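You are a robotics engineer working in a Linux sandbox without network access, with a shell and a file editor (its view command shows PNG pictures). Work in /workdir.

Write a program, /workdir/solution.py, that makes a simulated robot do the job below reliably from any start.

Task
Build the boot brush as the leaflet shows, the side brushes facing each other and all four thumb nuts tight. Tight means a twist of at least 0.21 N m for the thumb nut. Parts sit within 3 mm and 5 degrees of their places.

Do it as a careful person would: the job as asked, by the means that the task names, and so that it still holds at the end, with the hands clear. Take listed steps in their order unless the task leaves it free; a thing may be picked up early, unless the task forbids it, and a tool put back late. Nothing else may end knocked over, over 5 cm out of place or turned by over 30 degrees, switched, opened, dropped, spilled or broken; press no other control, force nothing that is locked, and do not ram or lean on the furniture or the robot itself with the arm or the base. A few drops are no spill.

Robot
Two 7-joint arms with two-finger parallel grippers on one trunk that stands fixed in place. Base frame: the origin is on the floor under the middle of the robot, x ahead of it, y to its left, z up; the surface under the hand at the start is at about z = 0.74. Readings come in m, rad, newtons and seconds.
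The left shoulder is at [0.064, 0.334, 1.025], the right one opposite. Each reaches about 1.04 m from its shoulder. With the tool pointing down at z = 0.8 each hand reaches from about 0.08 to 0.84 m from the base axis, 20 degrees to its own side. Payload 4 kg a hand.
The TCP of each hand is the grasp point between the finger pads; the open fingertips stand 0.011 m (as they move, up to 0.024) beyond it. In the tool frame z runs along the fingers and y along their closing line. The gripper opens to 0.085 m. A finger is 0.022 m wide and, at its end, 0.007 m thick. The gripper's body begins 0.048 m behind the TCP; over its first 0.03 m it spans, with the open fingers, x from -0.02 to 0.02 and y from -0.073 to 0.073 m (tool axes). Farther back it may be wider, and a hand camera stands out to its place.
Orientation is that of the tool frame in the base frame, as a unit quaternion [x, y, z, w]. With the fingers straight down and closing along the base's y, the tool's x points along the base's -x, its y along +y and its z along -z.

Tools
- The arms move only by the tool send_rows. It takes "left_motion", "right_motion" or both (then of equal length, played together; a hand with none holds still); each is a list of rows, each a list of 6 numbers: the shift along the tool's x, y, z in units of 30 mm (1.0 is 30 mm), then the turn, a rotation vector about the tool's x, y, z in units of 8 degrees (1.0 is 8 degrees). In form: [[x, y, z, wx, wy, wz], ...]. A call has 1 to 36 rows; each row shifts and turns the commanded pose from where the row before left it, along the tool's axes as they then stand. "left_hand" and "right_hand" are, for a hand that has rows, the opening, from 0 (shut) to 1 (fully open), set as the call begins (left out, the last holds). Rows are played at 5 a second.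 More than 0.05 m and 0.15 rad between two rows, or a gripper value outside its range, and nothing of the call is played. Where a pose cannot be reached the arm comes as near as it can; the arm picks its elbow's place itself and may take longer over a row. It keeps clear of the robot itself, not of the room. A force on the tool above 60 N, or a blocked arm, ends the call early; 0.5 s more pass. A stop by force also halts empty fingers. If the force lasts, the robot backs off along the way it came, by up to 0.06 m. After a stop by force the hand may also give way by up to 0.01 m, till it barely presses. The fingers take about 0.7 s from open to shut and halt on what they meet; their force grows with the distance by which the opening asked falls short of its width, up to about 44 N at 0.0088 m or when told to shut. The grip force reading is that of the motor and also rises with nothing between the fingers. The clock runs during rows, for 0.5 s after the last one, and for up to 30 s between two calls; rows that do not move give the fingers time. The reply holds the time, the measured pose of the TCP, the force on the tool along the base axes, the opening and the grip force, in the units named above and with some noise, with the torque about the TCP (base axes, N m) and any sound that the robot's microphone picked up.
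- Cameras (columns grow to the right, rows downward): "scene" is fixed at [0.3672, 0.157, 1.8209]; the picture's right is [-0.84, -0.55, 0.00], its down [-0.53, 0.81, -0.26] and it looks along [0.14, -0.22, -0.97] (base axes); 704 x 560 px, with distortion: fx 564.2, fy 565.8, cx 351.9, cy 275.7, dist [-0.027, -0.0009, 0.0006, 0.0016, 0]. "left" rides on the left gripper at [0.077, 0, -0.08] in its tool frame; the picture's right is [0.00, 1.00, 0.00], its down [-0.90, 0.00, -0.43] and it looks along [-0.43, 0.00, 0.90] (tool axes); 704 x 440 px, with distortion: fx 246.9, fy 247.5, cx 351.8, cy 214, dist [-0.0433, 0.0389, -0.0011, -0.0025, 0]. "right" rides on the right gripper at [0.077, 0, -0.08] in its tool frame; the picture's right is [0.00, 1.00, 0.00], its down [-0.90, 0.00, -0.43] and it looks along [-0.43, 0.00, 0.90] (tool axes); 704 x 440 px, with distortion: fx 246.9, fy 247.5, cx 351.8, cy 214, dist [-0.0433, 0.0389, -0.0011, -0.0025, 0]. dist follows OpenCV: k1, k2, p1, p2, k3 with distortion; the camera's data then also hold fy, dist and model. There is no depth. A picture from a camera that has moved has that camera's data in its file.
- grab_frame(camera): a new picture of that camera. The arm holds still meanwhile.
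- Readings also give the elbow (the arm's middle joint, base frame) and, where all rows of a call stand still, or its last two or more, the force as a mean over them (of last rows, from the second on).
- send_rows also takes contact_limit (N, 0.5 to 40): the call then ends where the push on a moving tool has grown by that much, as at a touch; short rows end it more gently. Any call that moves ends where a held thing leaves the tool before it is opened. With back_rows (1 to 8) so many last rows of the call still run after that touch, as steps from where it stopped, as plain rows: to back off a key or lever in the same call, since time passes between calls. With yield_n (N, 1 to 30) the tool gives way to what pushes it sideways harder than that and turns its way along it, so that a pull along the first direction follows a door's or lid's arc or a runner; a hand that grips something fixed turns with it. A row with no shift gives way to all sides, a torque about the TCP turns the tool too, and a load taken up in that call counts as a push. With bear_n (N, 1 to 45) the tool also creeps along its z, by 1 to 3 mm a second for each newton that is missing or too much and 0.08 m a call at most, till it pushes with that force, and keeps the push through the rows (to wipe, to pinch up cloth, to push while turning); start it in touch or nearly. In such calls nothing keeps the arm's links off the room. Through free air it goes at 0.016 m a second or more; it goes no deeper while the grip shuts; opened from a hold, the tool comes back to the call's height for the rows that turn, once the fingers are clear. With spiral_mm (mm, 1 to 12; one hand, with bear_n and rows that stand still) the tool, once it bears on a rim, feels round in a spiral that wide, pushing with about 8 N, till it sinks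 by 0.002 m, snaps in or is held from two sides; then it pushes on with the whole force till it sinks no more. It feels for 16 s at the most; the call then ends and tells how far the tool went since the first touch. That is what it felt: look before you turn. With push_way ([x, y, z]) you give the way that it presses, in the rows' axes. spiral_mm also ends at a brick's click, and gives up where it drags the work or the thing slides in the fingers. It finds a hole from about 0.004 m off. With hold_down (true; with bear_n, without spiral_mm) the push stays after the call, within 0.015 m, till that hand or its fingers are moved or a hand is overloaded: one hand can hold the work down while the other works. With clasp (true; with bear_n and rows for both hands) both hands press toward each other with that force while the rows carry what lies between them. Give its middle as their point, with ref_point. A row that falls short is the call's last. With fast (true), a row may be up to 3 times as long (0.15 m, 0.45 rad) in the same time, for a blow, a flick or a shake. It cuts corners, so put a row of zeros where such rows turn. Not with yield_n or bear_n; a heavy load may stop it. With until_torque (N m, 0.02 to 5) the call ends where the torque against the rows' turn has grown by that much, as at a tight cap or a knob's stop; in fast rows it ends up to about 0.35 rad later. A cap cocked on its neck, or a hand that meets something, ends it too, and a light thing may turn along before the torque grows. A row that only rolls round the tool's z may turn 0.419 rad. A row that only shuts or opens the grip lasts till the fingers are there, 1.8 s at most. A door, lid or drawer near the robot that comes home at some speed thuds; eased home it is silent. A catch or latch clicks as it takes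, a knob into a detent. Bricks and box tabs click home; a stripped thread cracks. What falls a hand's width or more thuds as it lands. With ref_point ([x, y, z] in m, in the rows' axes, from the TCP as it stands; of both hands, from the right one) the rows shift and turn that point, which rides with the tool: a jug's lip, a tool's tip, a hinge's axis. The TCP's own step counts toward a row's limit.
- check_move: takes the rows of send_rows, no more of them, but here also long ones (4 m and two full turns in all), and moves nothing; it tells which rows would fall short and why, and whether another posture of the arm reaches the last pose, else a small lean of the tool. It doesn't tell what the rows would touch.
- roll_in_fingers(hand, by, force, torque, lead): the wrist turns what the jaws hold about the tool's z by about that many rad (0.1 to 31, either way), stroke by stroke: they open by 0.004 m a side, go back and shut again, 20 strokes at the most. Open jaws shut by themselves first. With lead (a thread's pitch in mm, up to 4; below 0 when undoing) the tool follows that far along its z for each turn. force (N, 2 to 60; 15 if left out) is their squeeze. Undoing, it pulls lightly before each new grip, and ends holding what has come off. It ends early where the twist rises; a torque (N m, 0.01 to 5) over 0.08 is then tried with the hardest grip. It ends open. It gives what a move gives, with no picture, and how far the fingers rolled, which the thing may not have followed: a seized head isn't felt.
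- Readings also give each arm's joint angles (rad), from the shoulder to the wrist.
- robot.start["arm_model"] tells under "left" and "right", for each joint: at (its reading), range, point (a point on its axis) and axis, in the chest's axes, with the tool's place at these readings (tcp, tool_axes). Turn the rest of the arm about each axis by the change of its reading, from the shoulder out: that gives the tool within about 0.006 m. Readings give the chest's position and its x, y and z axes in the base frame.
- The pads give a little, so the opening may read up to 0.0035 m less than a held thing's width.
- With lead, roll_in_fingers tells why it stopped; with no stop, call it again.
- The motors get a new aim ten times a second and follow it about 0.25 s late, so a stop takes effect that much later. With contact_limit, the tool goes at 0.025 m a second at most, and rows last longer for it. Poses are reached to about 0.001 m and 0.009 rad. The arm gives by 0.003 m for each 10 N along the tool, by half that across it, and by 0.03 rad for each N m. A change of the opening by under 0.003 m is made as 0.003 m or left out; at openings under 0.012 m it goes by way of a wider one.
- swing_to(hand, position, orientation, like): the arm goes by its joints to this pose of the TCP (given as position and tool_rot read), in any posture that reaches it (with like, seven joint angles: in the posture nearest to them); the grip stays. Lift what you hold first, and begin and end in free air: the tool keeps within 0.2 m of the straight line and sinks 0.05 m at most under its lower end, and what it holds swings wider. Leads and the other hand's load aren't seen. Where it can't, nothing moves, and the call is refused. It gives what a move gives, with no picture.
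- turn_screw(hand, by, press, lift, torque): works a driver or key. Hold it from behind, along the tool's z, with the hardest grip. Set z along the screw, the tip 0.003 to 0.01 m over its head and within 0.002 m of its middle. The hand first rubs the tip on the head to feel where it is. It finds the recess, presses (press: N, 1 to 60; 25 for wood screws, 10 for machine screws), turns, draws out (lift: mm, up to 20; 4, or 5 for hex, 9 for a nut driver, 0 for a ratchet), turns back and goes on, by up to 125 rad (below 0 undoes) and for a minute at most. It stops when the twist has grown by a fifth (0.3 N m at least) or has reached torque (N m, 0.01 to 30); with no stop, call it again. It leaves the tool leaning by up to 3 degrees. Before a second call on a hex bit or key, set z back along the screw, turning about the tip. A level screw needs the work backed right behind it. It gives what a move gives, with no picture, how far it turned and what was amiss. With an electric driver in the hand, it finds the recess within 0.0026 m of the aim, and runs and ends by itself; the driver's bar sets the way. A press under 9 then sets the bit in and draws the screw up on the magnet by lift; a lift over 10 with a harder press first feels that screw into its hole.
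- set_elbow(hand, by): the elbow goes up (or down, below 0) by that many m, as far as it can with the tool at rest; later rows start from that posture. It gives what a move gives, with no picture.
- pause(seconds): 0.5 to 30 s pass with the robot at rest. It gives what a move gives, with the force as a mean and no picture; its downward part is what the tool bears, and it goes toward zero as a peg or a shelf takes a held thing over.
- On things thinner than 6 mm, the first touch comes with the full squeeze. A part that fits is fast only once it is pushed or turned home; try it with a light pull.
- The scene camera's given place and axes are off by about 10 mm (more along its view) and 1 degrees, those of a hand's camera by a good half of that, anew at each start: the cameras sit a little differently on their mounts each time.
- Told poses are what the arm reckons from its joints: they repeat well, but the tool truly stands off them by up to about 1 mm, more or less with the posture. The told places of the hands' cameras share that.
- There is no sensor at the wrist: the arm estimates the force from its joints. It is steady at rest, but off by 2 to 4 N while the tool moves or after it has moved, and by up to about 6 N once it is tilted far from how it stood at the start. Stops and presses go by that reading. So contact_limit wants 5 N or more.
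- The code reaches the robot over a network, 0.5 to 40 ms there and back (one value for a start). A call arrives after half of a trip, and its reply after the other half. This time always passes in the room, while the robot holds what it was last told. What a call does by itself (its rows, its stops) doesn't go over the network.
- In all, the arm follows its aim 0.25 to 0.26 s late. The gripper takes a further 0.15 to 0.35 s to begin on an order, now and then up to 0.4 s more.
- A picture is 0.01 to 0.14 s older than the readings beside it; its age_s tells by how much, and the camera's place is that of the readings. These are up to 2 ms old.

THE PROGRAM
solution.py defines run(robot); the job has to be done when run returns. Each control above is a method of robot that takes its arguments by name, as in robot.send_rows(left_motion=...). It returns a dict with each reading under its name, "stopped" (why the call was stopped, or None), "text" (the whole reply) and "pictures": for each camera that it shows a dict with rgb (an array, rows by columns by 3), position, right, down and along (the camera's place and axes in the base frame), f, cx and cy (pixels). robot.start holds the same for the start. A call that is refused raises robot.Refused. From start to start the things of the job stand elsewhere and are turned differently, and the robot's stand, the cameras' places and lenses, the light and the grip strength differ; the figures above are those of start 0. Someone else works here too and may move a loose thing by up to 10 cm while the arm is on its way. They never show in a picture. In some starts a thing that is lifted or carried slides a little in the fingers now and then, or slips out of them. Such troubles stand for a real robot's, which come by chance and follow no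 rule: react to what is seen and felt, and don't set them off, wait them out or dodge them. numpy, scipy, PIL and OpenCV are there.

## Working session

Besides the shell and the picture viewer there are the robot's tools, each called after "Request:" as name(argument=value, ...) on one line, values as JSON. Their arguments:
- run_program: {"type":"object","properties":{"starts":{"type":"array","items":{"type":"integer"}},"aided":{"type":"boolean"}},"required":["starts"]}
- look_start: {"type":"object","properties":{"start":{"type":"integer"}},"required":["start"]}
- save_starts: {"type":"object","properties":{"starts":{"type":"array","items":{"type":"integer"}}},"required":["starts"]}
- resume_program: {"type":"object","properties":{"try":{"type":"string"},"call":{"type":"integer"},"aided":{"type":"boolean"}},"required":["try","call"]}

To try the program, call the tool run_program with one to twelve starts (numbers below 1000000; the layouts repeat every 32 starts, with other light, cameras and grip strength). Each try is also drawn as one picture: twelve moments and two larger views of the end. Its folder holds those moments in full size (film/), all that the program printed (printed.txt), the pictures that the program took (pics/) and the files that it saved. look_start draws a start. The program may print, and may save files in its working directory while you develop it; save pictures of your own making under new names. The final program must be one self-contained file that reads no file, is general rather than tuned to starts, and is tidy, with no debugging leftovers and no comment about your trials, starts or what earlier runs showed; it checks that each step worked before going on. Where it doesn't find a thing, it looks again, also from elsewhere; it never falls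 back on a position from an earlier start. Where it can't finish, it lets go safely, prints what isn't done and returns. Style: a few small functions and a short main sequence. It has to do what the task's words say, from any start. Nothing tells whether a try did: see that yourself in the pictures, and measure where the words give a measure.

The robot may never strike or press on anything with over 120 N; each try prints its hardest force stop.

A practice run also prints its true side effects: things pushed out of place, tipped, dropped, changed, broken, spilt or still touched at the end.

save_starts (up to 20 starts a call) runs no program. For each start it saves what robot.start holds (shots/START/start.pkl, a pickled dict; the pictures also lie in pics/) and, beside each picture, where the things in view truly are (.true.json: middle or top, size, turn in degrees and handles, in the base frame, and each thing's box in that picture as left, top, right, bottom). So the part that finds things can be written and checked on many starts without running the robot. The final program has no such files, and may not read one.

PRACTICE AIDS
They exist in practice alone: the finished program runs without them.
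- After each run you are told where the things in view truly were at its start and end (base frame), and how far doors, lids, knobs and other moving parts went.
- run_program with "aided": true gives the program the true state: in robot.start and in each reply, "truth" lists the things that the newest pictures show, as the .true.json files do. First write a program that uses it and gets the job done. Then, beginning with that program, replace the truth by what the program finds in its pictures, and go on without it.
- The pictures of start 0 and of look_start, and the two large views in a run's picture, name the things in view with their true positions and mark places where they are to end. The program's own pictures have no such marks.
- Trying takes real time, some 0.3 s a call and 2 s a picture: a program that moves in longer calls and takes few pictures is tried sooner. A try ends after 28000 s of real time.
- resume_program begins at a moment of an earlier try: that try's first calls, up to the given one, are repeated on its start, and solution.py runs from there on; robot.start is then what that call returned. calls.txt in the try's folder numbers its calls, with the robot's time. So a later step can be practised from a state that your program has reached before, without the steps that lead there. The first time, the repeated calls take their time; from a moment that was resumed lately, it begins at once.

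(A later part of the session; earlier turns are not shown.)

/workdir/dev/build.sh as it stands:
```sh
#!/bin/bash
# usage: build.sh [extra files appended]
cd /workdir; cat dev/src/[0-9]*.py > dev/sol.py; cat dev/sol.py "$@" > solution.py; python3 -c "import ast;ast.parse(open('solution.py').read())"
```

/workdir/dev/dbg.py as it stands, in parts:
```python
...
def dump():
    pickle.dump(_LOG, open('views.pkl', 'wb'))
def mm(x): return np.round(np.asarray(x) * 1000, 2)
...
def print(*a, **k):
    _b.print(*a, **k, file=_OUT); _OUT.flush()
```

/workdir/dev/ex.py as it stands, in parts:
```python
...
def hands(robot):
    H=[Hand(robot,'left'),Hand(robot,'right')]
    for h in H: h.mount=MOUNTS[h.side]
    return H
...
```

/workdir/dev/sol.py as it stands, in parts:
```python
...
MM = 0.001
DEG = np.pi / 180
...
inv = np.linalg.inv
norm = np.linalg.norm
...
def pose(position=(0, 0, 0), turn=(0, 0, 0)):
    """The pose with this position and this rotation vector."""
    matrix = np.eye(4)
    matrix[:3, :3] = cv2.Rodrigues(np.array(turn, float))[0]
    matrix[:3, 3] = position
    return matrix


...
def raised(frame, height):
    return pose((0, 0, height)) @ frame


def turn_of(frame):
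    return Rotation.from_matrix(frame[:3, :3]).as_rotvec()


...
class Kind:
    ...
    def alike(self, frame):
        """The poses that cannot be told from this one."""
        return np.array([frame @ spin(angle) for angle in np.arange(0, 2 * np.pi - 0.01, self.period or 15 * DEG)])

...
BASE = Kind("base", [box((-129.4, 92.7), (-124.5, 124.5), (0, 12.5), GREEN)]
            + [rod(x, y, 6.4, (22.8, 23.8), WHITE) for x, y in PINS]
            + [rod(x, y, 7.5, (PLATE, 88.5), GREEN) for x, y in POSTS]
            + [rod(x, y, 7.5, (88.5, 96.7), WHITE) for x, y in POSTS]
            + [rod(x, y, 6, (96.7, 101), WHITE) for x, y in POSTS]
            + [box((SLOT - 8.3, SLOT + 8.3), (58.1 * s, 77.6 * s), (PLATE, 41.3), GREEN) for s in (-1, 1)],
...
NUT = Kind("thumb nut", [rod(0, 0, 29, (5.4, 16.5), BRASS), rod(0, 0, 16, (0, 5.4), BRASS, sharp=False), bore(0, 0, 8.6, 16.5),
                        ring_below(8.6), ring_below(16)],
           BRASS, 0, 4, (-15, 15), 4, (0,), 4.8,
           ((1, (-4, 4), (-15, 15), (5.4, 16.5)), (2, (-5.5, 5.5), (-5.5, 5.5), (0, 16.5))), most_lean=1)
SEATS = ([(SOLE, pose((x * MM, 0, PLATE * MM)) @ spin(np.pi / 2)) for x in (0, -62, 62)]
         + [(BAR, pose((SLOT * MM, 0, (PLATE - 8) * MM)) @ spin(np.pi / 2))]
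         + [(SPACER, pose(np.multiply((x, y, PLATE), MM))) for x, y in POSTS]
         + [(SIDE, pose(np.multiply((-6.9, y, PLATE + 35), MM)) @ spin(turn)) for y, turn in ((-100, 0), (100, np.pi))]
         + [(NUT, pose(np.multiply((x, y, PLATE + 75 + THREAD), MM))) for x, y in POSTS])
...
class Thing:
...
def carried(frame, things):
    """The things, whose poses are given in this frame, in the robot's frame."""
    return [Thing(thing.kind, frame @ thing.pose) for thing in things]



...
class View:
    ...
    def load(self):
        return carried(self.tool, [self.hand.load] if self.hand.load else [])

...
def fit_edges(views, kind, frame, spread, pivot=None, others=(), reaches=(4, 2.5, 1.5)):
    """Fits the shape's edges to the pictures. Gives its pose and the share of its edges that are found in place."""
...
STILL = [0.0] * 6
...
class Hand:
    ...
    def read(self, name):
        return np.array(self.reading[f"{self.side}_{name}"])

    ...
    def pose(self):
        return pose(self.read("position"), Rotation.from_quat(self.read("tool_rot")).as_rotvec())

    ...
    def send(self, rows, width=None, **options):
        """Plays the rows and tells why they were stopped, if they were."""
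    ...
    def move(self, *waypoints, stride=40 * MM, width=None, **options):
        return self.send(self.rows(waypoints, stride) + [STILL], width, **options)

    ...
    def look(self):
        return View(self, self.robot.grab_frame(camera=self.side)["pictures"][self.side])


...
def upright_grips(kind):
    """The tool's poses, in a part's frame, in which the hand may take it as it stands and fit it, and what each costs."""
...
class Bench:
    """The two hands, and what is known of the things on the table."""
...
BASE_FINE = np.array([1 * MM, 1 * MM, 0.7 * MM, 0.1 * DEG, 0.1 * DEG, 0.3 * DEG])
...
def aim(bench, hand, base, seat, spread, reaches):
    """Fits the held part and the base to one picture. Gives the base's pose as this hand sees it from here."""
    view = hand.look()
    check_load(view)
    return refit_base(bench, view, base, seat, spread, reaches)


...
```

```bash
cd /workdir; tail -n +22 runs/025_start256/log.txt | cut -c1-190
```

```text
  d [ 0.  0. -3.] 1 1 {} e [ 0.2 -0.1 -0.6] rot [ 0. -0.  0.] [ 0.316  0.407  0.012  1.831 -0.002  0.904 -0.026]
  d [ 0.  0. -3.] 1 1 {} e [-0.4 -0.1 -0.4] rot [ 0. -0.  0.] [ 0.316  0.41   0.012  1.836 -0.002  0.895 -0.026]
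  d [ 0.  0. -3.] 1 1 {} e [-0.2  0.2 -0.9] rot [-0.02  0.11  0.  ] [ 0.316  0.415  0.012  1.84  -0.002  0.885 -0.026]
  d [ 0.  0. -3.] 1 1 {} e [0.  0.1 0.1] rot [-0.02  0.11  0.  ] [ 0.316  0.419  0.012  1.843 -0.002  0.878 -0.026]
  d [ 0.  0. -3.] 1 1 {} e [-0.2  0.2 -0.5] rot [ 0. -0.  0.] [ 0.316  0.424  0.012  1.848 -0.002  0.869 -0.026]
  d [ 0.  0. -3.] 1 1 {} e [-0.2  0.3 -0.4] rot [-0.02  0.11  0.  ] [ 0.316  0.429  0.012  1.852 -0.002  0.859 -0.026]
  d [ 0.  0. 18.] 1 1 {} e [-0.2  0.2 -0.3] rot [-0.02  0.11  0.  ] [ 0.316  0.4    0.012  1.826 -0.002  0.915 -0.028]
down in steps, contact limit
  d [ 0.  0. -3.] 1 1 {'contact_limit': 8} e [ 0.   0.3 -0.2] rot [-0.02  0.11  0.  ] [ 0.316  0.405  0.012  1.829 -0.002  0.906 -0.028]
  d [ 0.  0. -3.] 1 1 {'contact_limit': 8} e [-0.9 -0.4 -1.1] rot [ 0. -0.  0.] [ 0.314  0.41   0.012  1.838 -0.002  0.894 -0.026]
  d [ 0.  0. -3.] 1 1 {'contact_limit': 8} e [-0.7 -0.3 -0.2] rot [-0.02  0.11  0.  ] [ 0.314  0.412  0.012  1.841 -0.002  0.887 -0.028]
  d [ 0.  0. -3.] 1 1 {'contact_limit': 8} e [ 0.  -0.1 -0.6] rot [-0.02  0.11  0.  ] [ 0.314  0.419  0.01   1.845 -0.002  0.876 -0.028]
  d [ 0.  0. -3.] 1 1 {'contact_limit': 8} e [-0.2  0.2 -0.4] rot [-0.02  0.11  0.  ] [ 0.314  0.424  0.01   1.848 -0.002  0.869 -0.028]
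  d [ 0.  0. -3.] 1 1 {'contact_limit': 8} e [-0.1 -0.1 -0.8] rot [ 0. -0.  0.] [ 0.314  0.429  0.01   1.854 -0.002  0.859 -0.028]
  d [ 0.  0. 18.] 1 1 {} e [-0.2  0.2 -0.4] rot [-0.02  0.11  0.  ] [ 0.314  0.4    0.01   1.827 -0.002  0.913 -0.028]
down in steps
  d [ 0.  0. -3.] 1 1 {} e [ 0.   0.3 -0.3] rot [-0.02  0.11  0.  ] [ 0.314  0.405  0.01   1.831 -0.002  0.906 -0.028]
  d [ 0.  0. -3.] 1 1 {} e [-0.2 -0.1 -0.6] rot [ 0. -0.  0.] [ 0.314  0.41   0.01   1.834 -0.002  0.895 -0.028]
  d [ 0.  0. -3.] 1 1 {} e [-0.2  0.2 -0.7] rot [-0.02  0.11  0.  ] [ 0.314  0.415  0.01   1.84  -0.002  0.887 -0.028]
  d [ 0.  0. -3.] 1 1 {} e [ 0.2  0.1 -0.2] rot [-0.02  0.11  0.  ] [ 0.314  0.419  0.01   1.843 -0.002  0.878 -0.028]
  d [ 0.  0. -3.] 1 1 {} e [-0.1  0.  -0.1] rot [-0.02  0.11  0.  ] [ 0.312  0.422  0.01   1.848 -0.002  0.869 -0.028]
  d [ 0.  0. -3.] 1 1 {} e [ 0.2 -0.1 -0.8] rot [ 0. -0.  0.] [ 0.312  0.429  0.01   1.852 -0.002  0.859 -0.028]
  d [ 0.  0. 18.] 1 1 {} e [ 0.3  0.2 -0. ] rot [-0.02  0.11  0.  ] [ 0.312  0.4    0.009  1.826  0.     0.915 -0.028]
down in steps, contact limit
  d [ 0.  0. -3.] 1 1 {'contact_limit': 8} e [ 0.3  0.  -0.7] rot [-0.02  0.11  0.  ] [ 0.312  0.407  0.009  1.831  0.     0.904 -0.028]
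  d [ 0.  0. -3.] 1 1 {'contact_limit': 8} e [ 0.2  0.  -0.9] rot [ 0. -0.  0.] [ 0.312  0.41   0.009  1.834  0.     0.895 -0.028]
  d [ 0.  0. -3.] 1 1 {'contact_limit': 8} e [ 0.1  0.2 -0.5] rot [-0.02  0.11  0.  ] [ 0.312  0.415  0.009  1.84   0.     0.887 -0.028]
  d [ 0.  0. -3.] 1 1 {'contact_limit': 8} e [ 0.1  0.1 -0. ] rot [-0.02  0.11  0.  ] [ 0.312  0.419  0.009  1.843  0.     0.878 -0.028]
  d [ 0.  0. -3.] 1 1 {'contact_limit': 8} e [ 0.   0.  -0.4] rot [-0.02  0.11  0.  ] [ 0.312  0.424  0.009  1.848  0.     0.869 -0.028]
  d [ 0.  0. -3.] 1 1 {'contact_limit': 8} e [ 0.  -1.  -0.6] rot [-0.02  0.11  0.  ] [ 0.309  0.429  0.009  1.854 -0.002  0.859 -0.026]
  d [ 0.  0. 18.] 1 1 {} e [-0.3 -0.2 -0.3] rot [-0.02  0.11  0.  ] [ 0.312  0.4    0.009  1.827  0.     0.913 -0.028]
still
  d [0. 0. 0.] 1 5 {} e [-0.4 -0.3 -0.5] rot [-0.02  0.11  0.  ] [ 0.312  0.4    0.009  1.827  0.     0.913 -0.028]
  d [0. 0. 0.] 1 20 {} e [-0.4 -0.3 -0.5] rot [-0.02  0.11  0.  ] [ 0.312  0.4    0.009  1.827  0.     0.913 -0.028]
  d [0. 0. 0.] 1 1 {} e [-0.4 -0.3 -0.5] rot [-0.02  0.11  0.  ] [ 0.312  0.4    0.009  1.827  0.     0.913 -0.028]
  d [0. 0. 0.] 1 1 {} e [-0.4 -0.3 -0.5] rot [-0.02  0.11  0.  ] [ 0.312  0.4    0.009  1.827  0.     0.913 -0.028]
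small lateral
  d [0.5 0.  0. ] 1 1 {} e [-0.3 -0.2 -0.7] rot [-0.02  0.11  0.  ] [ 0.311  0.401  0.009  1.826  0.     0.913 -0.028]
  d [0.5 0.  0. ] 1 1 {} e [-0.8 -0.2 -0.6] rot [-0.02  0.11  0.  ] [ 0.311  0.401  0.009  1.826  0.     0.913 -0.028]
  d [0.5 0.  0. ] 1 1 {} e [ 0.4 -0.5 -1. ] rot [-0.02  0.11  0.  ] [ 0.309  0.405  0.009  1.822  0.     0.915 -0.026]
  d [0.5 0.  0. ] 1 1 {} e [-0.1 -0.4 -0.8] rot [-0.02  0.11  0.  ] [ 0.309  0.405  0.009  1.822  0.     0.915 -0.026]
  d [-0.5  0.   0. ] 1 1 {} e [ 0.4 -0.4 -0.9] rot [-0.02  0.11  0.  ] [ 0.309  0.405  0.009  1.822  0.     0.915 -0.026]
  d [-0.5  0.   0. ] 1 1 {} e [ 0.9 -0.4 -0.9] rot [-0.02  0.11  0.  ] [ 0.309  0.405  0.009  1.822  0.     0.915 -0.026]
  d [-0.5  0.   0. ] 1 1 {} e [ 0.1 -0.2  0.2] rot [-0.02  0.11  0.  ] [ 0.311  0.401  0.009  1.824  0.     0.915 -0.028]
  d [-0.5  0.   0. ] 1 1 {} e [ 0.6 -0.2  0.1] rot [-0.02  0.11  0.  ] [ 0.311  0.401  0.009  1.824  0.     0.915 -0.028]
  d [0.  0.5 0. ] 1 1 {} e [ 0.6 -0.7  0.1] rot [-0.02  0.11  0.  ] [ 0.311  0.401  0.009  1.824  0.     0.915 -0.028]
  d [0.  0.5 0. ] 1 1 {} e [-0.3 -0.2 -0.4] rot [-0.02  0.11  0.  ] [ 0.314  0.401  0.007  1.826  0.     0.915 -0.031]
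  d [0.  0.5 0. ] 1 1 {} e [-0.2 -0.7 -0.3] rot [-0.02  0.11  0.  ] [ 0.314  0.401  0.007  1.826  0.     0.915 -0.031]
  d [0.  0.5 0. ] 1 1 {} e [-0.8 -0.5 -0.7] rot [-0.02  0.11  0.  ] [ 0.316  0.4    0.007  1.827  0.     0.913 -0.033]
  d [ 0.  -0.5  0. ] 1 1 {} e [ 0.  -0.7 -0.6] rot [-0.02  0.11  0.  ] [ 0.312  0.401  0.007  1.826  0.     0.913 -0.03 ]
  d [ 0.  -0.5  0. ] 1 1 {} e [-0.1 -0.1 -0.7] rot [-0.02  0.11  0.  ] [ 0.314  0.401  0.007  1.826  0.     0.913 -0.031]
  d [ 0.  -0.5  0. ] 1 1 {} e [-0.1  0.4 -0.6] rot [-0.02  0.11  0.  ] [ 0.314  0.401  0.007  1.826  0.     0.913 -0.031]
  d [ 0.  -0.5  0. ] 1 1 {} e [ 0.6 -0.2 -0.9] rot [-0.02  0.11  0.  ] [ 0.311  0.401  0.009  1.826  0.     0.913 -0.028]
long
  d [  0.   0. -15.] 5 1 {'contact_limit': 8} e [ 0.  -0.3 -0.4] rot [-0.02  0.11  0.  ] [ 0.311  0.424  0.007  1.848  0.     0.869 -0.028]
  d [ 0.  0. 15.] 1 1 {} e [-0.2 -0.5  0.2] rot [-0.02  0.11  0.  ] [ 0.311  0.4    0.007  1.827  0.     0.915 -0.028]
  d [  0.   0. -15.] 5 1 {'contact_limit': 8} e [ 0.  -0.2 -0. ] rot [-0.02  0.11  0.  ] [ 0.311  0.424  0.007  1.848  0.     0.869 -0.03 ]
  d [ 0.  0. 15.] 1 1 {} e [-0.2 -0.4 -0.4] rot [-0.02  0.11  0.  ] [ 0.309  0.4    0.005  1.827  0.002  0.913 -0.03 ]
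  d [  0.   0. -15.] 5 1 {'contact_limit': 8} e [ 0.1 -0.7 -0.6] rot [-0.02  0.11  0.  ] [ 0.309  0.424  0.005  1.848  0.002  0.867 -0.028]
  d [ 0.  0. 15.] 1 1 {} e [ 0.3 -0.7 -0.3] rot [-0.02  0.11  0.  ] [ 0.309  0.401  0.005  1.826  0.002  0.915 -0.03 ]
  d [  0.   0. -15.] 5 1 {'contact_limit': 8} e [-0.1 -0.7 -0.3] rot [-0.02  0.11  0.  ] [ 0.307  0.424  0.005  1.848  0.002  0.869 -0.028]
  d [ 0.  0. 15.] 1 1 {} e [-0.1 -0.9 -0.5] rot [-0.02  0.11  0.  ] [ 0.307  0.4    0.003  1.827  0.002  0.913 -0.03 ]
slow
  d [  0.   0. -15.] 15 1 {'contact_limit': 8} e [ 0.2 -0.7 -0.5] rot [-0.02  0.11  0.  ] [ 0.307  0.424  0.003  1.848  0.002  0.869 -0.03 ]
  d [ 0.  0. 15.] 1 1 {} e [ 0.4 -0.9 -0.2] rot [-0.02  0.11  0.  ] [ 0.307  0.401  0.003  1.826  0.002  0.915 -0.03 ]
  d [  0.   0. -15.] 15 1 {'contact_limit': 8} e [ 0.3 -0.8 -0.6] rot [-0.02  0.11  0.  ] [ 0.305  0.424  0.003  1.848  0.002  0.869 -0.03 ]
  d [ 0.  0. 15.] 1 1 {} e [ 0.2 -1.   0.2] rot [-0.02  0.11  0.  ] [ 0.305  0.4    0.002  1.826  0.003  0.915 -0.03 ]
  d [  0.   0. -15.] 15 1 {'contact_limit': 8} e [ 0.3 -1.2 -0.5] rot [ 0. -0.  0.] [ 0.305  0.424  0.002  1.848  0.003  0.869 -0.03 ]
  d [ 0.  0. 15.] 1 1 {} e [ 0.1 -1.1  0.1] rot [-0.02  0.11  0.  ] [ 0.304  0.4    0.002  1.826  0.003  0.915 -0.03 ]
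  d [  0.   0. -15.] 15 1 {'contact_limit': 8} e [ 0.1 -1.3 -0.5] rot [-0.02  0.11  0.  ] [ 0.304  0.424  0.002  1.848  0.003  0.869 -0.03 ]
  d [ 0.  0. 15.] 1 1 {} e [ 0.  -1.3 -0.4] rot [-0.02  0.11  0.  ] [ 0.304  0.4    0.     1.827  0.003  0.913 -0.03 ]
```

```bash
cd /workdir; python3 - <<'EOF'
import pickle,numpy as np
S=pickle.load(open('/tmp/st256.pkl','rb'))
src=f'''
_MOUNTS={ {k:v.tolist() for k,v in S['mounts'].items()} }
_BASE=np.array({S['st']['base'].tolist()})
def setup(robot):
    bench=Bench(robot)
    for h in bench.hands: h.mount=np.array(_MOUNTS[h.side])
    bench.base=Thing(BASE,_BASE); bench.fitted={{n:Thing(*SEATS[n]) for n in range(10)}}
    h=bench.hands[1]; h.load=Thing(NUT,inv(upright_grips(NUT)[0][upright_grips(NUT)[1].argmin()]))
    return bench,h
'''
open('dev/s256.py','w').write(src)
EOF
cat > dev/e7.py <<'EOF'
def run(robot):
    try:
        bench,h=setup(robot)
        home=raised(h.pose,5*MM); h.move(home)
        R=home[:3,:3]; c=np.zeros(3); m0=h.pose[:3,3]; seat=SEATS[10][1]; v0=[None]
        def vis():
            v=h.look(); b=bench.base.pose
            others=carried(b,bench.fitted.values())+v.load
            f,e=fit_edges([v],BASE,b,np.array([3*MM]*3+[0.1*DEG]*3),pose(v.tool[:3,3]),others,(4,2.5,1.5,1.5))
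            p=(b@inv(f)@v.tool)[:3,3]
            if v0[0] is None: v0[0]=p
            return p-v0[0]
        vis()
        def step(d,n=1,still=1,**k):
            nonlocal c
            d=np.array(d,float)*MM; c=c+d
            h.send([[*map(float,R.T@d/n/(30*MM)),0,0,0]]*n+[STILL]*still,**k)
            print('  c',mm(c),'told-c',mm(h.pose[:3,3]-m0-c),'seen-c',mm(vis()-c),h.read('joint angles'))
        for d in [(.3,0,0)]*6+[(-.3,0,0)]*6+[(0,.3,0)]*6+[(0,-.3,0)]*6+[(0,0,-2)]*5+[(0,0,10)]+[(0,0,-2)]*5: step(d)
    except Exception: print(_tb.format_exc())
EOF
bash dev/build.sh dev/dbg.py dev/s256.py dev/e7.py
```

```text
(no output)
```

Request:
resume_program(try="024_start256", call=229, aided=true)

```text
start 256: the program ran to its end; ended at 497 s after 72 calls; force stops 0; side effects: bb nut3 is still touched; picture: runs/026_start256/film.png
truly, at the start (base frame, m): boot brush base middle [0.501, -0.104, 0.79], turned -89.0 degrees; sole brush middle [0.426, 0.264, 0.759], turned -88.0 degrees; sole brush middle [0.708, 0.025, 0.759], turned -165.0 degrees; sole brush middle [0.64, 0.133, 0.759], turned -108.0 degrees; mud bar middle [0.741, 0.193, 0.771], turned -111.0 degrees; side brush middle [0.496, 0.093, 0.76], turned -90.0 degrees; side brush middle [0.662, -0.306, 0.76], turned -89.0 degrees; post spacer middle [0.544, -0.424, 0.757], turned 162.0 degrees; post spacer middle [0.435, -0.346, 0.757], turned -158.0 degrees; post spacer middle [0.489, -0.369, 0.757], turned 11.0 degrees; post spacer middle [0.618, -0.495, 0.757], turned 11.0 degrees; thumb nut middle [0.646, -0.438, 0.748], turned 176.0 degrees; thumb nut middle [0.787, -0.433, 0.748], turned -120.0 degrees; thumb nut middle [0.701, -0.514, 0.748], turned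 -31.0 degrees; thumb nut middle [0.419, -0.438, 0.748], turned 122.0 degrees; bar block middle [0.741, 0.193, 0.753], turned -21.0 degrees
truly, at the end (base frame, m): boot brush base middle [0.501, -0.104, 0.79], turned -89.0 degrees; sole brush middle [0.457, -0.105, 0.773], turned -89.0 degrees; sole brush middle [0.582, -0.103, 0.773], turned 91.0 degrees; sole brush middle [0.519, -0.103, 0.773], turned 91.0 degrees; mud bar middle [0.406, -0.106, 0.777], turned -89.0 degrees; side brush middle [0.514, -0.189, 0.809], turned 91.0 degrees; side brush middle [0.512, -0.018, 0.809], turned -89.0 degrees; post spacer middle [0.451, -0.004, 0.772], turned 178.0 degrees; post spacer middle [0.574, -0.203, 0.772], turned -126.0 degrees; post spacer middle [0.57, -0.003, 0.771], turned 87.0 degrees; post spacer middle [0.454, -0.205, 0.771], turned -33.0 degrees; thumb nut middle [0.646, -0.438, 0.748], turned 176.0 degrees; thumb nut middle [0.787, -0.433, 0.748], turned -120.0 degrees; thumb nut middle [0.701, -0.514, 0.748], turned -31.0 degrees; thumb nut middle [0.455, -0.205, 0.857], turned 138.0 degrees
```

```bash
cd /workdir; cat runs/026_start256/log.txt | cut -c1-190
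```

```text
  c [0.3 0.  0. ] told-c [-0.4 -0.1  0. ] seen-c [-0.77  0.11 -0.57] [ 0.316  0.442  0.014  1.862 -0.003  0.838 -0.026]
  c [0.6 0.  0. ] told-c [-0.1 -0.9  0.9] seen-c [-0.02 -0.96  0.49] [ 0.314  0.44   0.014  1.861 -0.003  0.84  -0.024]
  c [0.9 0.  0. ] told-c [-0.5 -0.9  0.8] seen-c [-1.03 -0.76  0.45] [ 0.314  0.44   0.014  1.861 -0.003  0.84  -0.024]
  c [1.2 0.  0. ] told-c [-0.  -0.3  0.6] seen-c [-0.19 -0.51  0.31] [ 0.316  0.442  0.014  1.857 -0.003  0.841 -0.024]
  c [1.5 0.  0. ] told-c [-0.2 -0.3  0.7] seen-c [-0.91 -0.27  0.23] [ 0.316  0.442  0.014  1.857 -0.003  0.841 -0.024]
  c [1.8 0.  0. ] told-c [-0.5 -0.3  0.7] seen-c [-1.23 -0.23  0.27] [ 0.316  0.442  0.014  1.857 -0.003  0.841 -0.024]
  c [1.5 0.  0. ] told-c [-0.2 -0.4  0.7] seen-c [-0.88 -0.37  0.27] [ 0.316  0.442  0.014  1.857 -0.003  0.841 -0.024]
  c [1.2 0.  0. ] told-c [ 0.1 -0.3  0.7] seen-c [-0.67 -0.28  0.21] [ 0.316  0.442  0.014  1.857 -0.003  0.841 -0.024]
  c [0.9 0.  0. ] told-c [ 0.4 -0.4  0.7] seen-c [ 0.08 -0.42  0.4 ] [ 0.316  0.442  0.014  1.857 -0.003  0.841 -0.024]
  c [0.6 0.  0. ] told-c [-0.1 -0.7  0.4] seen-c [-0.18 -1.15  0.27] [ 0.314  0.44   0.014  1.861 -0.003  0.84  -0.024]
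  c [0.3 0.  0. ] told-c [ 0.1 -0.7  0.3] seen-c [ 0.12 -1.05  0.21] [ 0.314  0.442  0.014  1.861 -0.003  0.84  -0.024]
  c [0. 0. 0.] told-c [-0.2  0.2  0.1] seen-c [-0.52  0.37 -0.47] [ 0.318  0.44   0.014  1.862 -0.003  0.838 -0.026]
  c [0.  0.3 0. ] told-c [-0.1 -0.2  0.2] seen-c [ 0.04 -0.39 -0.2 ] [ 0.316  0.44   0.014  1.862 -0.003  0.838 -0.026]
  c [0.  0.6 0. ] told-c [-0.1 -0.5  0.2] seen-c [-0.37 -0.41 -0.46] [ 0.316  0.44   0.014  1.862 -0.003  0.838 -0.026]
  c [0.  0.9 0. ] told-c [-0.1 -0.8  0.2] seen-c [-0.59 -0.83 -0.29] [ 0.316  0.44   0.014  1.862 -0.003  0.838 -0.026]
  c [0.  1.2 0. ] told-c [-0.1 -1.1  0.2] seen-c [-0.09 -1.4   0.04] [ 0.316  0.44   0.014  1.862 -0.003  0.838 -0.026]
  c [0.  1.5 0. ] told-c [ 0.3 -0.1 -0.2] seen-c [-0.55  0.14 -0.62] [ 0.319  0.443  0.014  1.861 -0.003  0.838 -0.03 ]
  c [0.  1.8 0. ] told-c [ 0.3 -0.4 -0.1] seen-c [-0.06 -0.46 -0.33] [ 0.319  0.442  0.014  1.861 -0.003  0.838 -0.03 ]
  c [0.  1.5 0. ] told-c [ 0.3 -0.1 -0.1] seen-c [-0.61  0.05 -0.56] [ 0.319  0.442  0.014  1.861 -0.003  0.838 -0.03 ]
  c [0.  1.2 0. ] told-c [ 0.3  0.2 -0.1] seen-c [-0.08  0.1  -0.22] [ 0.319  0.442  0.014  1.861 -0.003  0.838 -0.03 ]
  c [0.  0.9 0. ] told-c [-0.  -0.9  0.9] seen-c [-0.48 -0.78  0.22] [ 0.316  0.44   0.014  1.861 -0.003  0.84  -0.026]
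  c [0.  0.6 0. ] told-c [-0.  -0.5  0.8] seen-c [-0.58 -0.35  0.19] [ 0.316  0.44   0.014  1.861 -0.003  0.84  -0.026]
  c [0.  0.3 0. ] told-c [-0.  -0.2  0.5] seen-c [-0.1  -0.3   0.03] [ 0.316  0.44   0.014  1.861 -0.003  0.84  -0.026]
  c [0. 0. 0.] told-c [-0.   0.1  0.6] seen-c [-0.66  0.11  0.16] [ 0.316  0.44   0.014  1.861 -0.003  0.84  -0.026]
  c [ 0.  0. -2.] told-c [-0.   0.1 -0. ] seen-c [-0.53 -0.11 -0.04] [ 0.316  0.443  0.014  1.864 -0.003  0.833 -0.026]
  c [ 0.  0. -4.] told-c [-0.2  0.1 -0.2] seen-c [-0.15  0.06 -0.62] [ 0.316  0.447  0.014  1.868 -0.003  0.826 -0.026]
  c [ 0.  0. -6.] told-c [-0.6 -0.4  0.4] seen-c [-1.09 -0.04 -0.43] [ 0.316  0.449  0.012  1.871 -0.003  0.82  -0.026]
  c [ 0.  0. -8.] told-c [-0.6 -0.4  0.4] seen-c [-1.37 -0.06 -0.14] [ 0.316  0.452  0.012  1.874 -0.003  0.813 -0.026]
  c [  0.   0. -10.] told-c [-0.6 -0.4 -0.1] seen-c [ 0.   -1.63  1.3 ] [ 0.316  0.457  0.012  1.876 -0.003  0.808 -0.026]
  c [0. 0. 0.] told-c [-0.9 -0.4  0.6] seen-c [-1.02 -0.07 -0.07] [ 0.316  0.438  0.012  1.864 -0.003  0.838 -0.026]
  c [ 0.  0. -2.] told-c [-0.6 -0.1  0.6] seen-c [-0.72 -0.47  0.48] [ 0.316  0.442  0.012  1.866 -0.003  0.834 -0.026]
  c [ 0.  0. -4.] told-c [-0.7 -0.1  0.5] seen-c [-1.43 -0.29  0.22] [ 0.316  0.445  0.012  1.869 -0.003  0.827 -0.026]
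  c [ 0.  0. -6.] told-c [-0.6 -0.2  0.4] seen-c [-0.61 -0.13 -0.1 ] [ 0.316  0.449  0.012  1.871 -0.003  0.82  -0.026]
  c [ 0.  0. -8.] told-c [-0.6 -0.1  0.2] seen-c [-0.81 -0.54  0.21] [ 0.316  0.454  0.012  1.874 -0.003  0.813 -0.026]
  c [  0.   0. -10.] told-c [-0.1 -0.2  0.6] seen-c [-0.84  0.08 -0.04] [ 0.316  0.456  0.012  1.874 -0.003  0.81  -0.026]
```

```bash
cd /workdir; cat > dev/e8.py <<'EOF'
def run(robot):
    try:
        bench,h=setup(robot); seat=SEATS[10][1]; base=bench.base.pose
        seat=min(NUT.alike(seat),key=lambda f:norm(turn_of(inv(base@f)@h.pose@h.load.pose)))
        for dx,dy in [(0,0),(0,1),(0,-1),(0,2),(0,-2),(1,0),(-1,0),(2,0),(-2,0),(0,3),(0,-3),(0,1.5),(0,-1.5),(1.5,0),(-1.5,0),(3,0),(-3,0),(0,0)]:
            h.move(raised(base@seat@inv(h.load.pose),16*MM))
            base=aim(bench,h,base,seat,BASE_FINE,(2.5,1.5))
            t0=base@seat@inv(h.load.pose); t=t0@pose((dx*MM,dy*MM,0))
            h.move(raised(t,10*MM)); 
            for k in range(3):
                h.move(raised(t,7*MM))
                if norm((h.pose[:2,3]-t[:2,3]))<.4*MM: break
            a=mm((inv(t0)@h.pose)[:3,3])
            h.move(raised(t,-6*MM),stride=2*MM,contact_limit=8)
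            print((dx,dy),'before',a,'at',mm((inv(t0)@h.pose)[:3,3]),'F',h.read('force'),'load',mm(h.load.pose[:3,3]),'seat',mm((base@seat)[:3,3]),'z',mm(h.pose[2,3]),h.reading['text'][-60:] if 'ound' in h.reading['text'] else '')
            s=h.move(raised(h.pose,8*MM),stride=2*MM,contact_limit=8)
            if s: print('   lift stopped',s,h.read('force'))
    except Exception: print(_tb.format_exc())
    dump()
EOF
bash dev/build.sh dev/dbg.py dev/s256.py dev/e8.py
```

```text
(no output)
```

Request:
resume_program(try="024_start256", call=229, aided=true)

```text
start 256: the program ran to its end; ended at 632 s after 157 calls; force stops 0; side effects: bb nut3 is still touched; picture: runs/027_start256/film.png
truly, at the start (base frame, m): boot brush base middle [0.501, -0.104, 0.79], turned -89.0 degrees; sole brush middle [0.426, 0.264, 0.759], turned -88.0 degrees; sole brush middle [0.708, 0.025, 0.759], turned -165.0 degrees; sole brush middle [0.64, 0.133, 0.759], turned -108.0 degrees; mud bar middle [0.741, 0.193, 0.771], turned -111.0 degrees; side brush middle [0.496, 0.093, 0.76], turned -90.0 degrees; side brush middle [0.662, -0.306, 0.76], turned -89.0 degrees; post spacer middle [0.544, -0.424, 0.757], turned 162.0 degrees; post spacer middle [0.435, -0.346, 0.757], turned -158.0 degrees; post spacer middle [0.489, -0.369, 0.757], turned 11.0 degrees; post spacer middle [0.618, -0.495, 0.757], turned 11.0 degrees; thumb nut middle [0.646, -0.438, 0.748], turned 176.0 degrees; thumb nut middle [0.787, -0.433, 0.748], turned -120.0 degrees; thumb nut middle [0.701, -0.514, 0.748], turned -31.0 degrees; thumb nut middle [0.419, -0.438, 0.748], turned 122.0 degrees; bar block middle [0.741, 0.193, 0.753], turned -21.0 degrees
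truly, at the end (base frame, m): boot brush base middle [0.501, -0.104, 0.79], turned -89.0 degrees; sole brush middle [0.457, -0.105, 0.773], turned -89.0 degrees; sole brush middle [0.582, -0.103, 0.773], turned 91.0 degrees; sole brush middle [0.519, -0.103, 0.773], turned 91.0 degrees; mud bar middle [0.406, -0.106, 0.777], turned -89.0 degrees; side brush middle [0.514, -0.189, 0.809], turned 91.0 degrees; side brush middle [0.512, -0.018, 0.809], turned -89.0 degrees; post spacer middle [0.451, -0.004, 0.772], turned 178.0 degrees; post spacer middle [0.574, -0.203, 0.772], turned -126.0 degrees; post spacer middle [0.57, -0.003, 0.772], turned 87.0 degrees; post spacer middle [0.454, -0.205, 0.772], turned -33.0 degrees; thumb nut middle [0.646, -0.438, 0.748], turned 176.0 degrees; thumb nut middle [0.787, -0.433, 0.748], turned -120.0 degrees; thumb nut middle [0.701, -0.514, 0.748], turned -31.0 degrees; thumb nut middle [0.454, -0.205, 0.845], turned 150.0 degrees
```

```bash
cd /workdir; cat runs/027_start256/log.txt | cut -c1-190
```

```text
(0, 0) before [-0.46 -0.15 -7.42] at [-0.8  -0.04  0.18] F [-4.2  0.6  0.5] load [ 0.4   0.27 28.63] seat [ 454.43 -204.97  836.35] z 864.8 
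(0, 1) before [ 0.12  0.91 -6.63] at [-0.75  0.34 -0.03] F [-3.6  2.9 -0.3] load [ 0.28  0.18 28.69] seat [ 454.13 -204.89  836.18] z 864.9 
   lift stopped stopped in row 4 (right hand): the force on the tool changed by as much as was asked; the commanded pose now lies on the row's line, as far along as the tool got [-1.   1.2 -
(0, -1) before [-0.4  -0.73 -6.94] at [-0.12  0.16  0.46] F [-2.6 -2.3 -0.1] load [ 0.19  0.23 28.76] seat [ 453.89 -205.13  836.3 ] z 864.6 
(0, 2) before [-0.03  1.83 -7.06] at [-0.4   0.24  0.74] F [-2.9  2.5  0.4] load [-0.23  0.17 29.19] seat [ 453.8  -204.96  836.24] z 864.7 
(0, -2) before [-0.01 -1.63 -6.9 ] at [ 0.45 -2.13 -3.5 ] F [-0.7  0.3 -0.5] load [-0.51  0.12 29.28] seat [ 454.03 -204.72  836.42] z 869.2 
(1, 0) before [ 0.85  0.18 -7.1 ] at [ 0.16 -0.26  0.7 ] F [-2.  -1.  -0.3] load [-0.42  0.16 29.15] seat [ 453.5  -205.56  836.26] z 864.7 
(-1, 0) before [-1.59 -0.14 -7.16] at [-1.21  0.45  0.94] F [-1.4  1.6 -0.2] load [-0.9   0.22 29.19] seat [ 454.04 -204.78  836.54] z 864.8 
   lift stopped stopped in row 4 (right hand): the force on the tool changed by as much as was asked; the commanded pose now lies on the row's line, as far along as the tool got [-1.1  0.7 -
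(2, 0) before [ 2.17 -0.8  -5.77] at [ 2.09 -0.83 -3.37] F [-1.9  0.5 -2.2] load [-0.11  0.22 31.56] seat [ 454.34 -205.06  836.49] z 871.4 
(-2, 0) before [-2.37  0.15 -7.66] at [-0.76  0.06  0.93] F [1.6 3.4 0. ] load [-0.03  0.17 31.66] seat [ 453.96 -205.03  836.47] z 867.2 
   lift stopped stopped in row 4 (right hand): the force on the tool changed by as much as was asked; the commanded pose now lies on the row's line, as far along as the tool got [-0.7  1.7 -
(0, 3) before [ 0.34  2.72 -6.03] at [-0.13  0.79  0.17] F [-4.1  3.4 -0.4] load [ 0.85  0.17 30.86] seat [ 453.79 -204.88  836.3 ] z 867.0 
   lift stopped stopped in row 4 (right hand): the force on the tool changed by as much as was asked; the commanded pose now lies on the row's line, as far along as the tool got [-3.5  3.9 -
(0, -3) before [-0.06 -2.95 -6.45] at [-0.06 -3.27 -3.95] F [-2.1  1.9 -1.1] load [ 0.46  0.19 31.22] seat [ 453.85 -204.64  836.44] z 871.6 
(0, 1.5) before [-0.29  1.77 -7.54] at [-0.15  0.62  0.46] F [-3.5  2.3  0.2] load [ 0.52  0.26 31.11] seat [ 453.86 -204.91  836.45] z 867.1 
   lift stopped stopped in row 4 (right hand): the force on the tool changed by as much as was asked; the commanded pose now lies on the row's line, as far along as the tool got [-2.7  1.5  
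(0, -1.5) before [-0.32 -1.49 -7.08] at [-0.45 -0.63 -1.88] F [-0.5 -2.2 -0.1] load [ 0.41  0.11 31.3 ] seat [ 453.85 -205.25  836.42] z 869.6 
(1.5, 0) before [ 0.96  0.99 -7.36] at [ 1.29  0.23 -3.27] F [-0.7  0.6 -1.1] load [ 0.41  0.14 31.25] seat [ 454.04 -205.07  836.38] z 870.9 
(-1.5, 0) before [-2.05 -0.28 -6.88] at [-0.11  0.23 -0.08] F [ 0.7  0.8 -1.3] load [ 0.92  0.15 30.51] seat [ 453.74 -205.01  836.41] z 867.0 
(3, 0) before [ 2.89 -0.31 -6.73] at [ 3.24 -0.44 -3.83] F [-1.1  2.1 -1.1] load [ 0.58  0.13 31.17] seat [ 453.46 -204.99  836.41] z 871.4 
(-3, 0) before [-3.1  -0.24 -6.06] at [-0.99  0.43  0.64] F [-0.9  1.5 -0.5] load [ 0.57  0.15 31.13] seat [ 453.81 -204.79  836.6 ] z 867.1 
(0, 0) before [-0.01 -0.07 -6.81] at [-0.42  0.28  0.2 ] F [-0.3  1.  -0.6] load [ 1.02  0.11 30.98] seat [ 454.12 -205.13  836.52] z 867.3 
   lift stopped stopped in row 4 (right hand): the force on the tool changed by as much as was asked; the commanded pose now lies on the row's line, as far along as the tool got [-1.7  1.  -
```

```bash
cd /workdir; for k in "thumb nut" spacer "side brush" "sole brush" "mud bar"; do echo "$k (first look: x z)"; for f in runs/02[124]_*/log.txt; do awk -v k="$k" '/approach/{n=0} /check_load \[/&&index($0,k)&&n++==0{s=$0; sub(/.*axes\) \[ */,"",s); sub(/\].*/,"",s); split(s,a," +"); printf "(%.1f %.1f) ",a[1],a[3]}' $f; done; echo; done; python3 - <<'EOF'
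import pickle
L=pickle.load(open('/workdir/runs/024_start256/views.pkl','rb'))
for t in L[69]['truth'][:1]+L[69]['truth'][-1:]: print(t)
EOF
```

```text
thumb nut (first look: x z)
(-1.5 0.8) (1.1 0.3) (-0.4 0.9) (-0.6 0.8) (-1.2 0.4) (-0.6 0.9) (-0.6 0.2) (-1.1 0.0) (-0.2 0.5) (0.0 -0.4) (-0.5 0.5) (-0.7 0.9) (-1.1 0.5) (0.7 -0.8) (-0.3 1.1) (-0.0 0.8) (0.0 -0.1) (-1.1 1.0) (-1.7 1.6) (0.7 0.5) (-0.2 0.0) (-0.8 1.0) (0.0 -0.0) (0.2 0.4) (-0.6 0.2) (-1.3 2.1) (0.3 0.5) (-0.3 0.5) (-0.4 0.8) (-0.6 0.1) (-0.2 0.8) (-1.0 0.2) (-0.4 0.4) (-0.2 0.2) (-0.1 0.3) (-0.3 1.4) (-0.5 0.9) (-0.8 1.2) (-1.1 1.4) (-1.1 1.5) (-1.7 2.0) (-0.9 1.0) (-0.4 0.3) (-1.6 1.4) (-1.8 1.8) (-0.8 0.4) (-0.3 1.1) (0.1 0.2) (-1.0 0.6) (-0.2 -0.7) (-0.2 0.2) (0.4 0.6) (-0.5 0.6) (-1.9 0.7) (-0.9 1.1) (-0.6 1.1) (0.2 0.1) (-1.4 2.2) (-0.8 0.9) (-0.5 -0.7) (-0.3 0.9) (0.3 -2.1) (-0.7 1.2) (-0.6 0.8) (-0.4 -0.2) (-0.1 0.0) (-0.1 1.5) (-0.5 0.7) (-0.5 0.4) (-1.8 1.8) (-0.5 0.4) (0.0 0.1) (-0.4 1.3) (-0.8 0.6) (-0.9 0.4) (-0.9 0.6) (-0.9 1.3) (-0.8 0.2) 
spacer (first look: x z)
(-0.8 2.0) (-0.8 1.0) (-0.3 1.4) (-0.6 0.8) (0.2 0.7) (0.6 0.7) (0.0 1.0) (-1.4 -0.2) (0.2 -0.1) (0.0 -0.3) (0.2 0.8) (-0.5 1.1) (-0.7 1.1) (-0.5 1.7) (-2.0 2.0) (-1.5 0.8) (0.2 -1.0) (-0.8 0.8) (1.1 -0.2) (1.7 -0.6) (-0.8 0.8) (0.0 1.7) (0.1 0.5) (-1.0 -0.4) (0.0 -0.1) (-0.6 1.5) (0.1 0.4) (0.4 -1.6) (0.7 -0.2) (0.2 0.3) (-0.8 0.3) (0.6 -0.2) (0.3 0.3) (1.3 -1.2) (0.2 -1.0) (-0.0 -0.2) (-0.8 0.1) (-1.1 1.7) (-0.1 -0.0) (0.6 1.7) (-0.1 -0.0) (-0.1 0.2) (-2.0 1.8) (-0.2 -0.4) (0.7 -0.6) (0.2 -0.1) (-0.4 -0.9) (0.0 -0.0) (0.1 0.4) (0.6 0.2) (0.7 -1.3) (-0.1 0.4) (0.2 -0.1) (0.6 -0.1) (0.6 -1.1) (-0.6 -0.0) (-1.8 2.3) (0.9 -2.3) (-0.6 0.3) (1.0 -1.1) (-0.4 1.5) (0.0 0.6) (1.5 -1.9) (-0.1 1.1) (0.0 -0.0) (-0.2 0.2) (0.4 -0.4) (0.7 1.4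) (0.9 -1.2) (-0.4 0.8) (1.2 -0.8) (0.1 -0.9) 
side brush (first look: x z)
(0.1 1.3) (0.3 1.0) (-0.3 1.0) (0.1 0.2) (-0.5 0.4) (0.3 0.6) (0.4 -0.2) (0.8 0.7) (0.1 0.6) (0.1 0.7) (-0.4 0.3) (-0.6 0.9) (-0.3 0.2) (0.0 0.4) (-0.8 0.9) (0.5 0.9) (0.6 1.2) (-0.3 0.5) (0.7 0.5) (0.1 -0.1) (-0.1 0.1) (1.2 0.4) (-0.0 0.9) (0.0 0.7) (-0.1 0.8) (0.5 0.5) (-0.7 0.6) (0.1 0.7) (-0.3 0.0) (-0.1 1.1) (0.5 1.1) (0.1 0.9) (0.1 0.5) (-0.7 5.5) (0.2 0.2) (0.4 0.7) 
sole brush (first look: x z)
(0.4 -1.4) (0.0 1.2) (0.2 0.0) (-0.6 0.6) (0.8 1.2) (-0.7 1.1) (0.3 -0.7) (0.0 0.2) (0.7 -0.9) (0.3 1.4) (-0.7 1.6) (-0.1 -0.3) (-0.6 1.4) (0.3 0.9) (-0.4 1.8) (-0.3 -1.2) (-0.5 1.5) (0.3 1.3) (0.9 0.7) (-0.5 1.8) (-1.0 1.4) (-1.0 1.3) (-0.4 -0.0) (-0.8 2.0) (1.4 -0.8) (0.5 1.0) (-1.1 1.0) (-0.1 0.9) (-0.7 1.3) (-0.8 -0.2) (3.0 1.4) (2.9 -2.5) (0.5 -2.0) (1.3 0.4) (2.4 0.3) (-0.5 1.7) (0.6 2.8) (-7.8 -2.1) (0.8 1.3) (0.6 1.1) (0.1 1.5) (2.9 -2.5) (2.4 -1.6) (2.9 3.4) (0.5 0.4) (0.1 2.7) (2.3 6.7) (0.0 2.7) (0.2 3.0) (-0.1 -0.2) (0.6 4.0) (2.5 -2.1) (-0.5 0.9) (0.0 -1.3) (-0.1 0.2) (0.9 -2.6) (1.0 4.1) (2.4 -4.8) (-0.1 5.6) (-0.5 1.1) (2.1 -0.3) (1.3 0.9) (1.1 7.7) (1.8 1.7) (0.7 0.3) (2.4 1.2) (-0.0 5.7) (1.3 1.0) (-0.1 6.1) (0.4 2.3) (0.5 -1.5) (3.0 -0.4) (1.7 0.1) (1.7 0.1) (0.1 0.1) (1.3 1.9) (1.1 0.2) (2.4 1.2) (0.4 5.2) (2.3 -0.7) (1.7 0.3) (0.3 -0.1) (2.4 -0.4) (3.0 -0.8) (-0.1 1.1) (0.7 6.2) (2.2 0.3) 
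mud bar (first look: x z)
(0.1 0.2) (0.8 -0.4) (-0.1 -0.3) (0.9 1.9) (-1.7 0.4) (0.3 -0.1) (0.2 0.0) (0.4 -0.0) (0.8 -0.0) (0.6 0.0) (-0.0 0.0) (-1.0 0.0) (0.2 -0.0) (1.0 0.3) (0.2 0.1) (0.2 0.0) (0.4 0.0) (0.6 0.0) (1.2 0.3) (1.6 0.4) (0.6 -0.0) 
{'name': 'boot brush base', 'centre': [0.501, -0.104, 0.79], 'size': [0.25, 0.223, 0.101], 'yaw': -89.0, 'tilt': 0, 'foot_top_z': [0.74, 0.841]}
{'name': 'thumb nut', 'centre': [0.455, -0.205, 0.861], 'size': [0.03, 0.03, 0.017], 'yaw': 138.0, 'tilt': 1, 'foot_top_z': [0.853, 0.87]}
```

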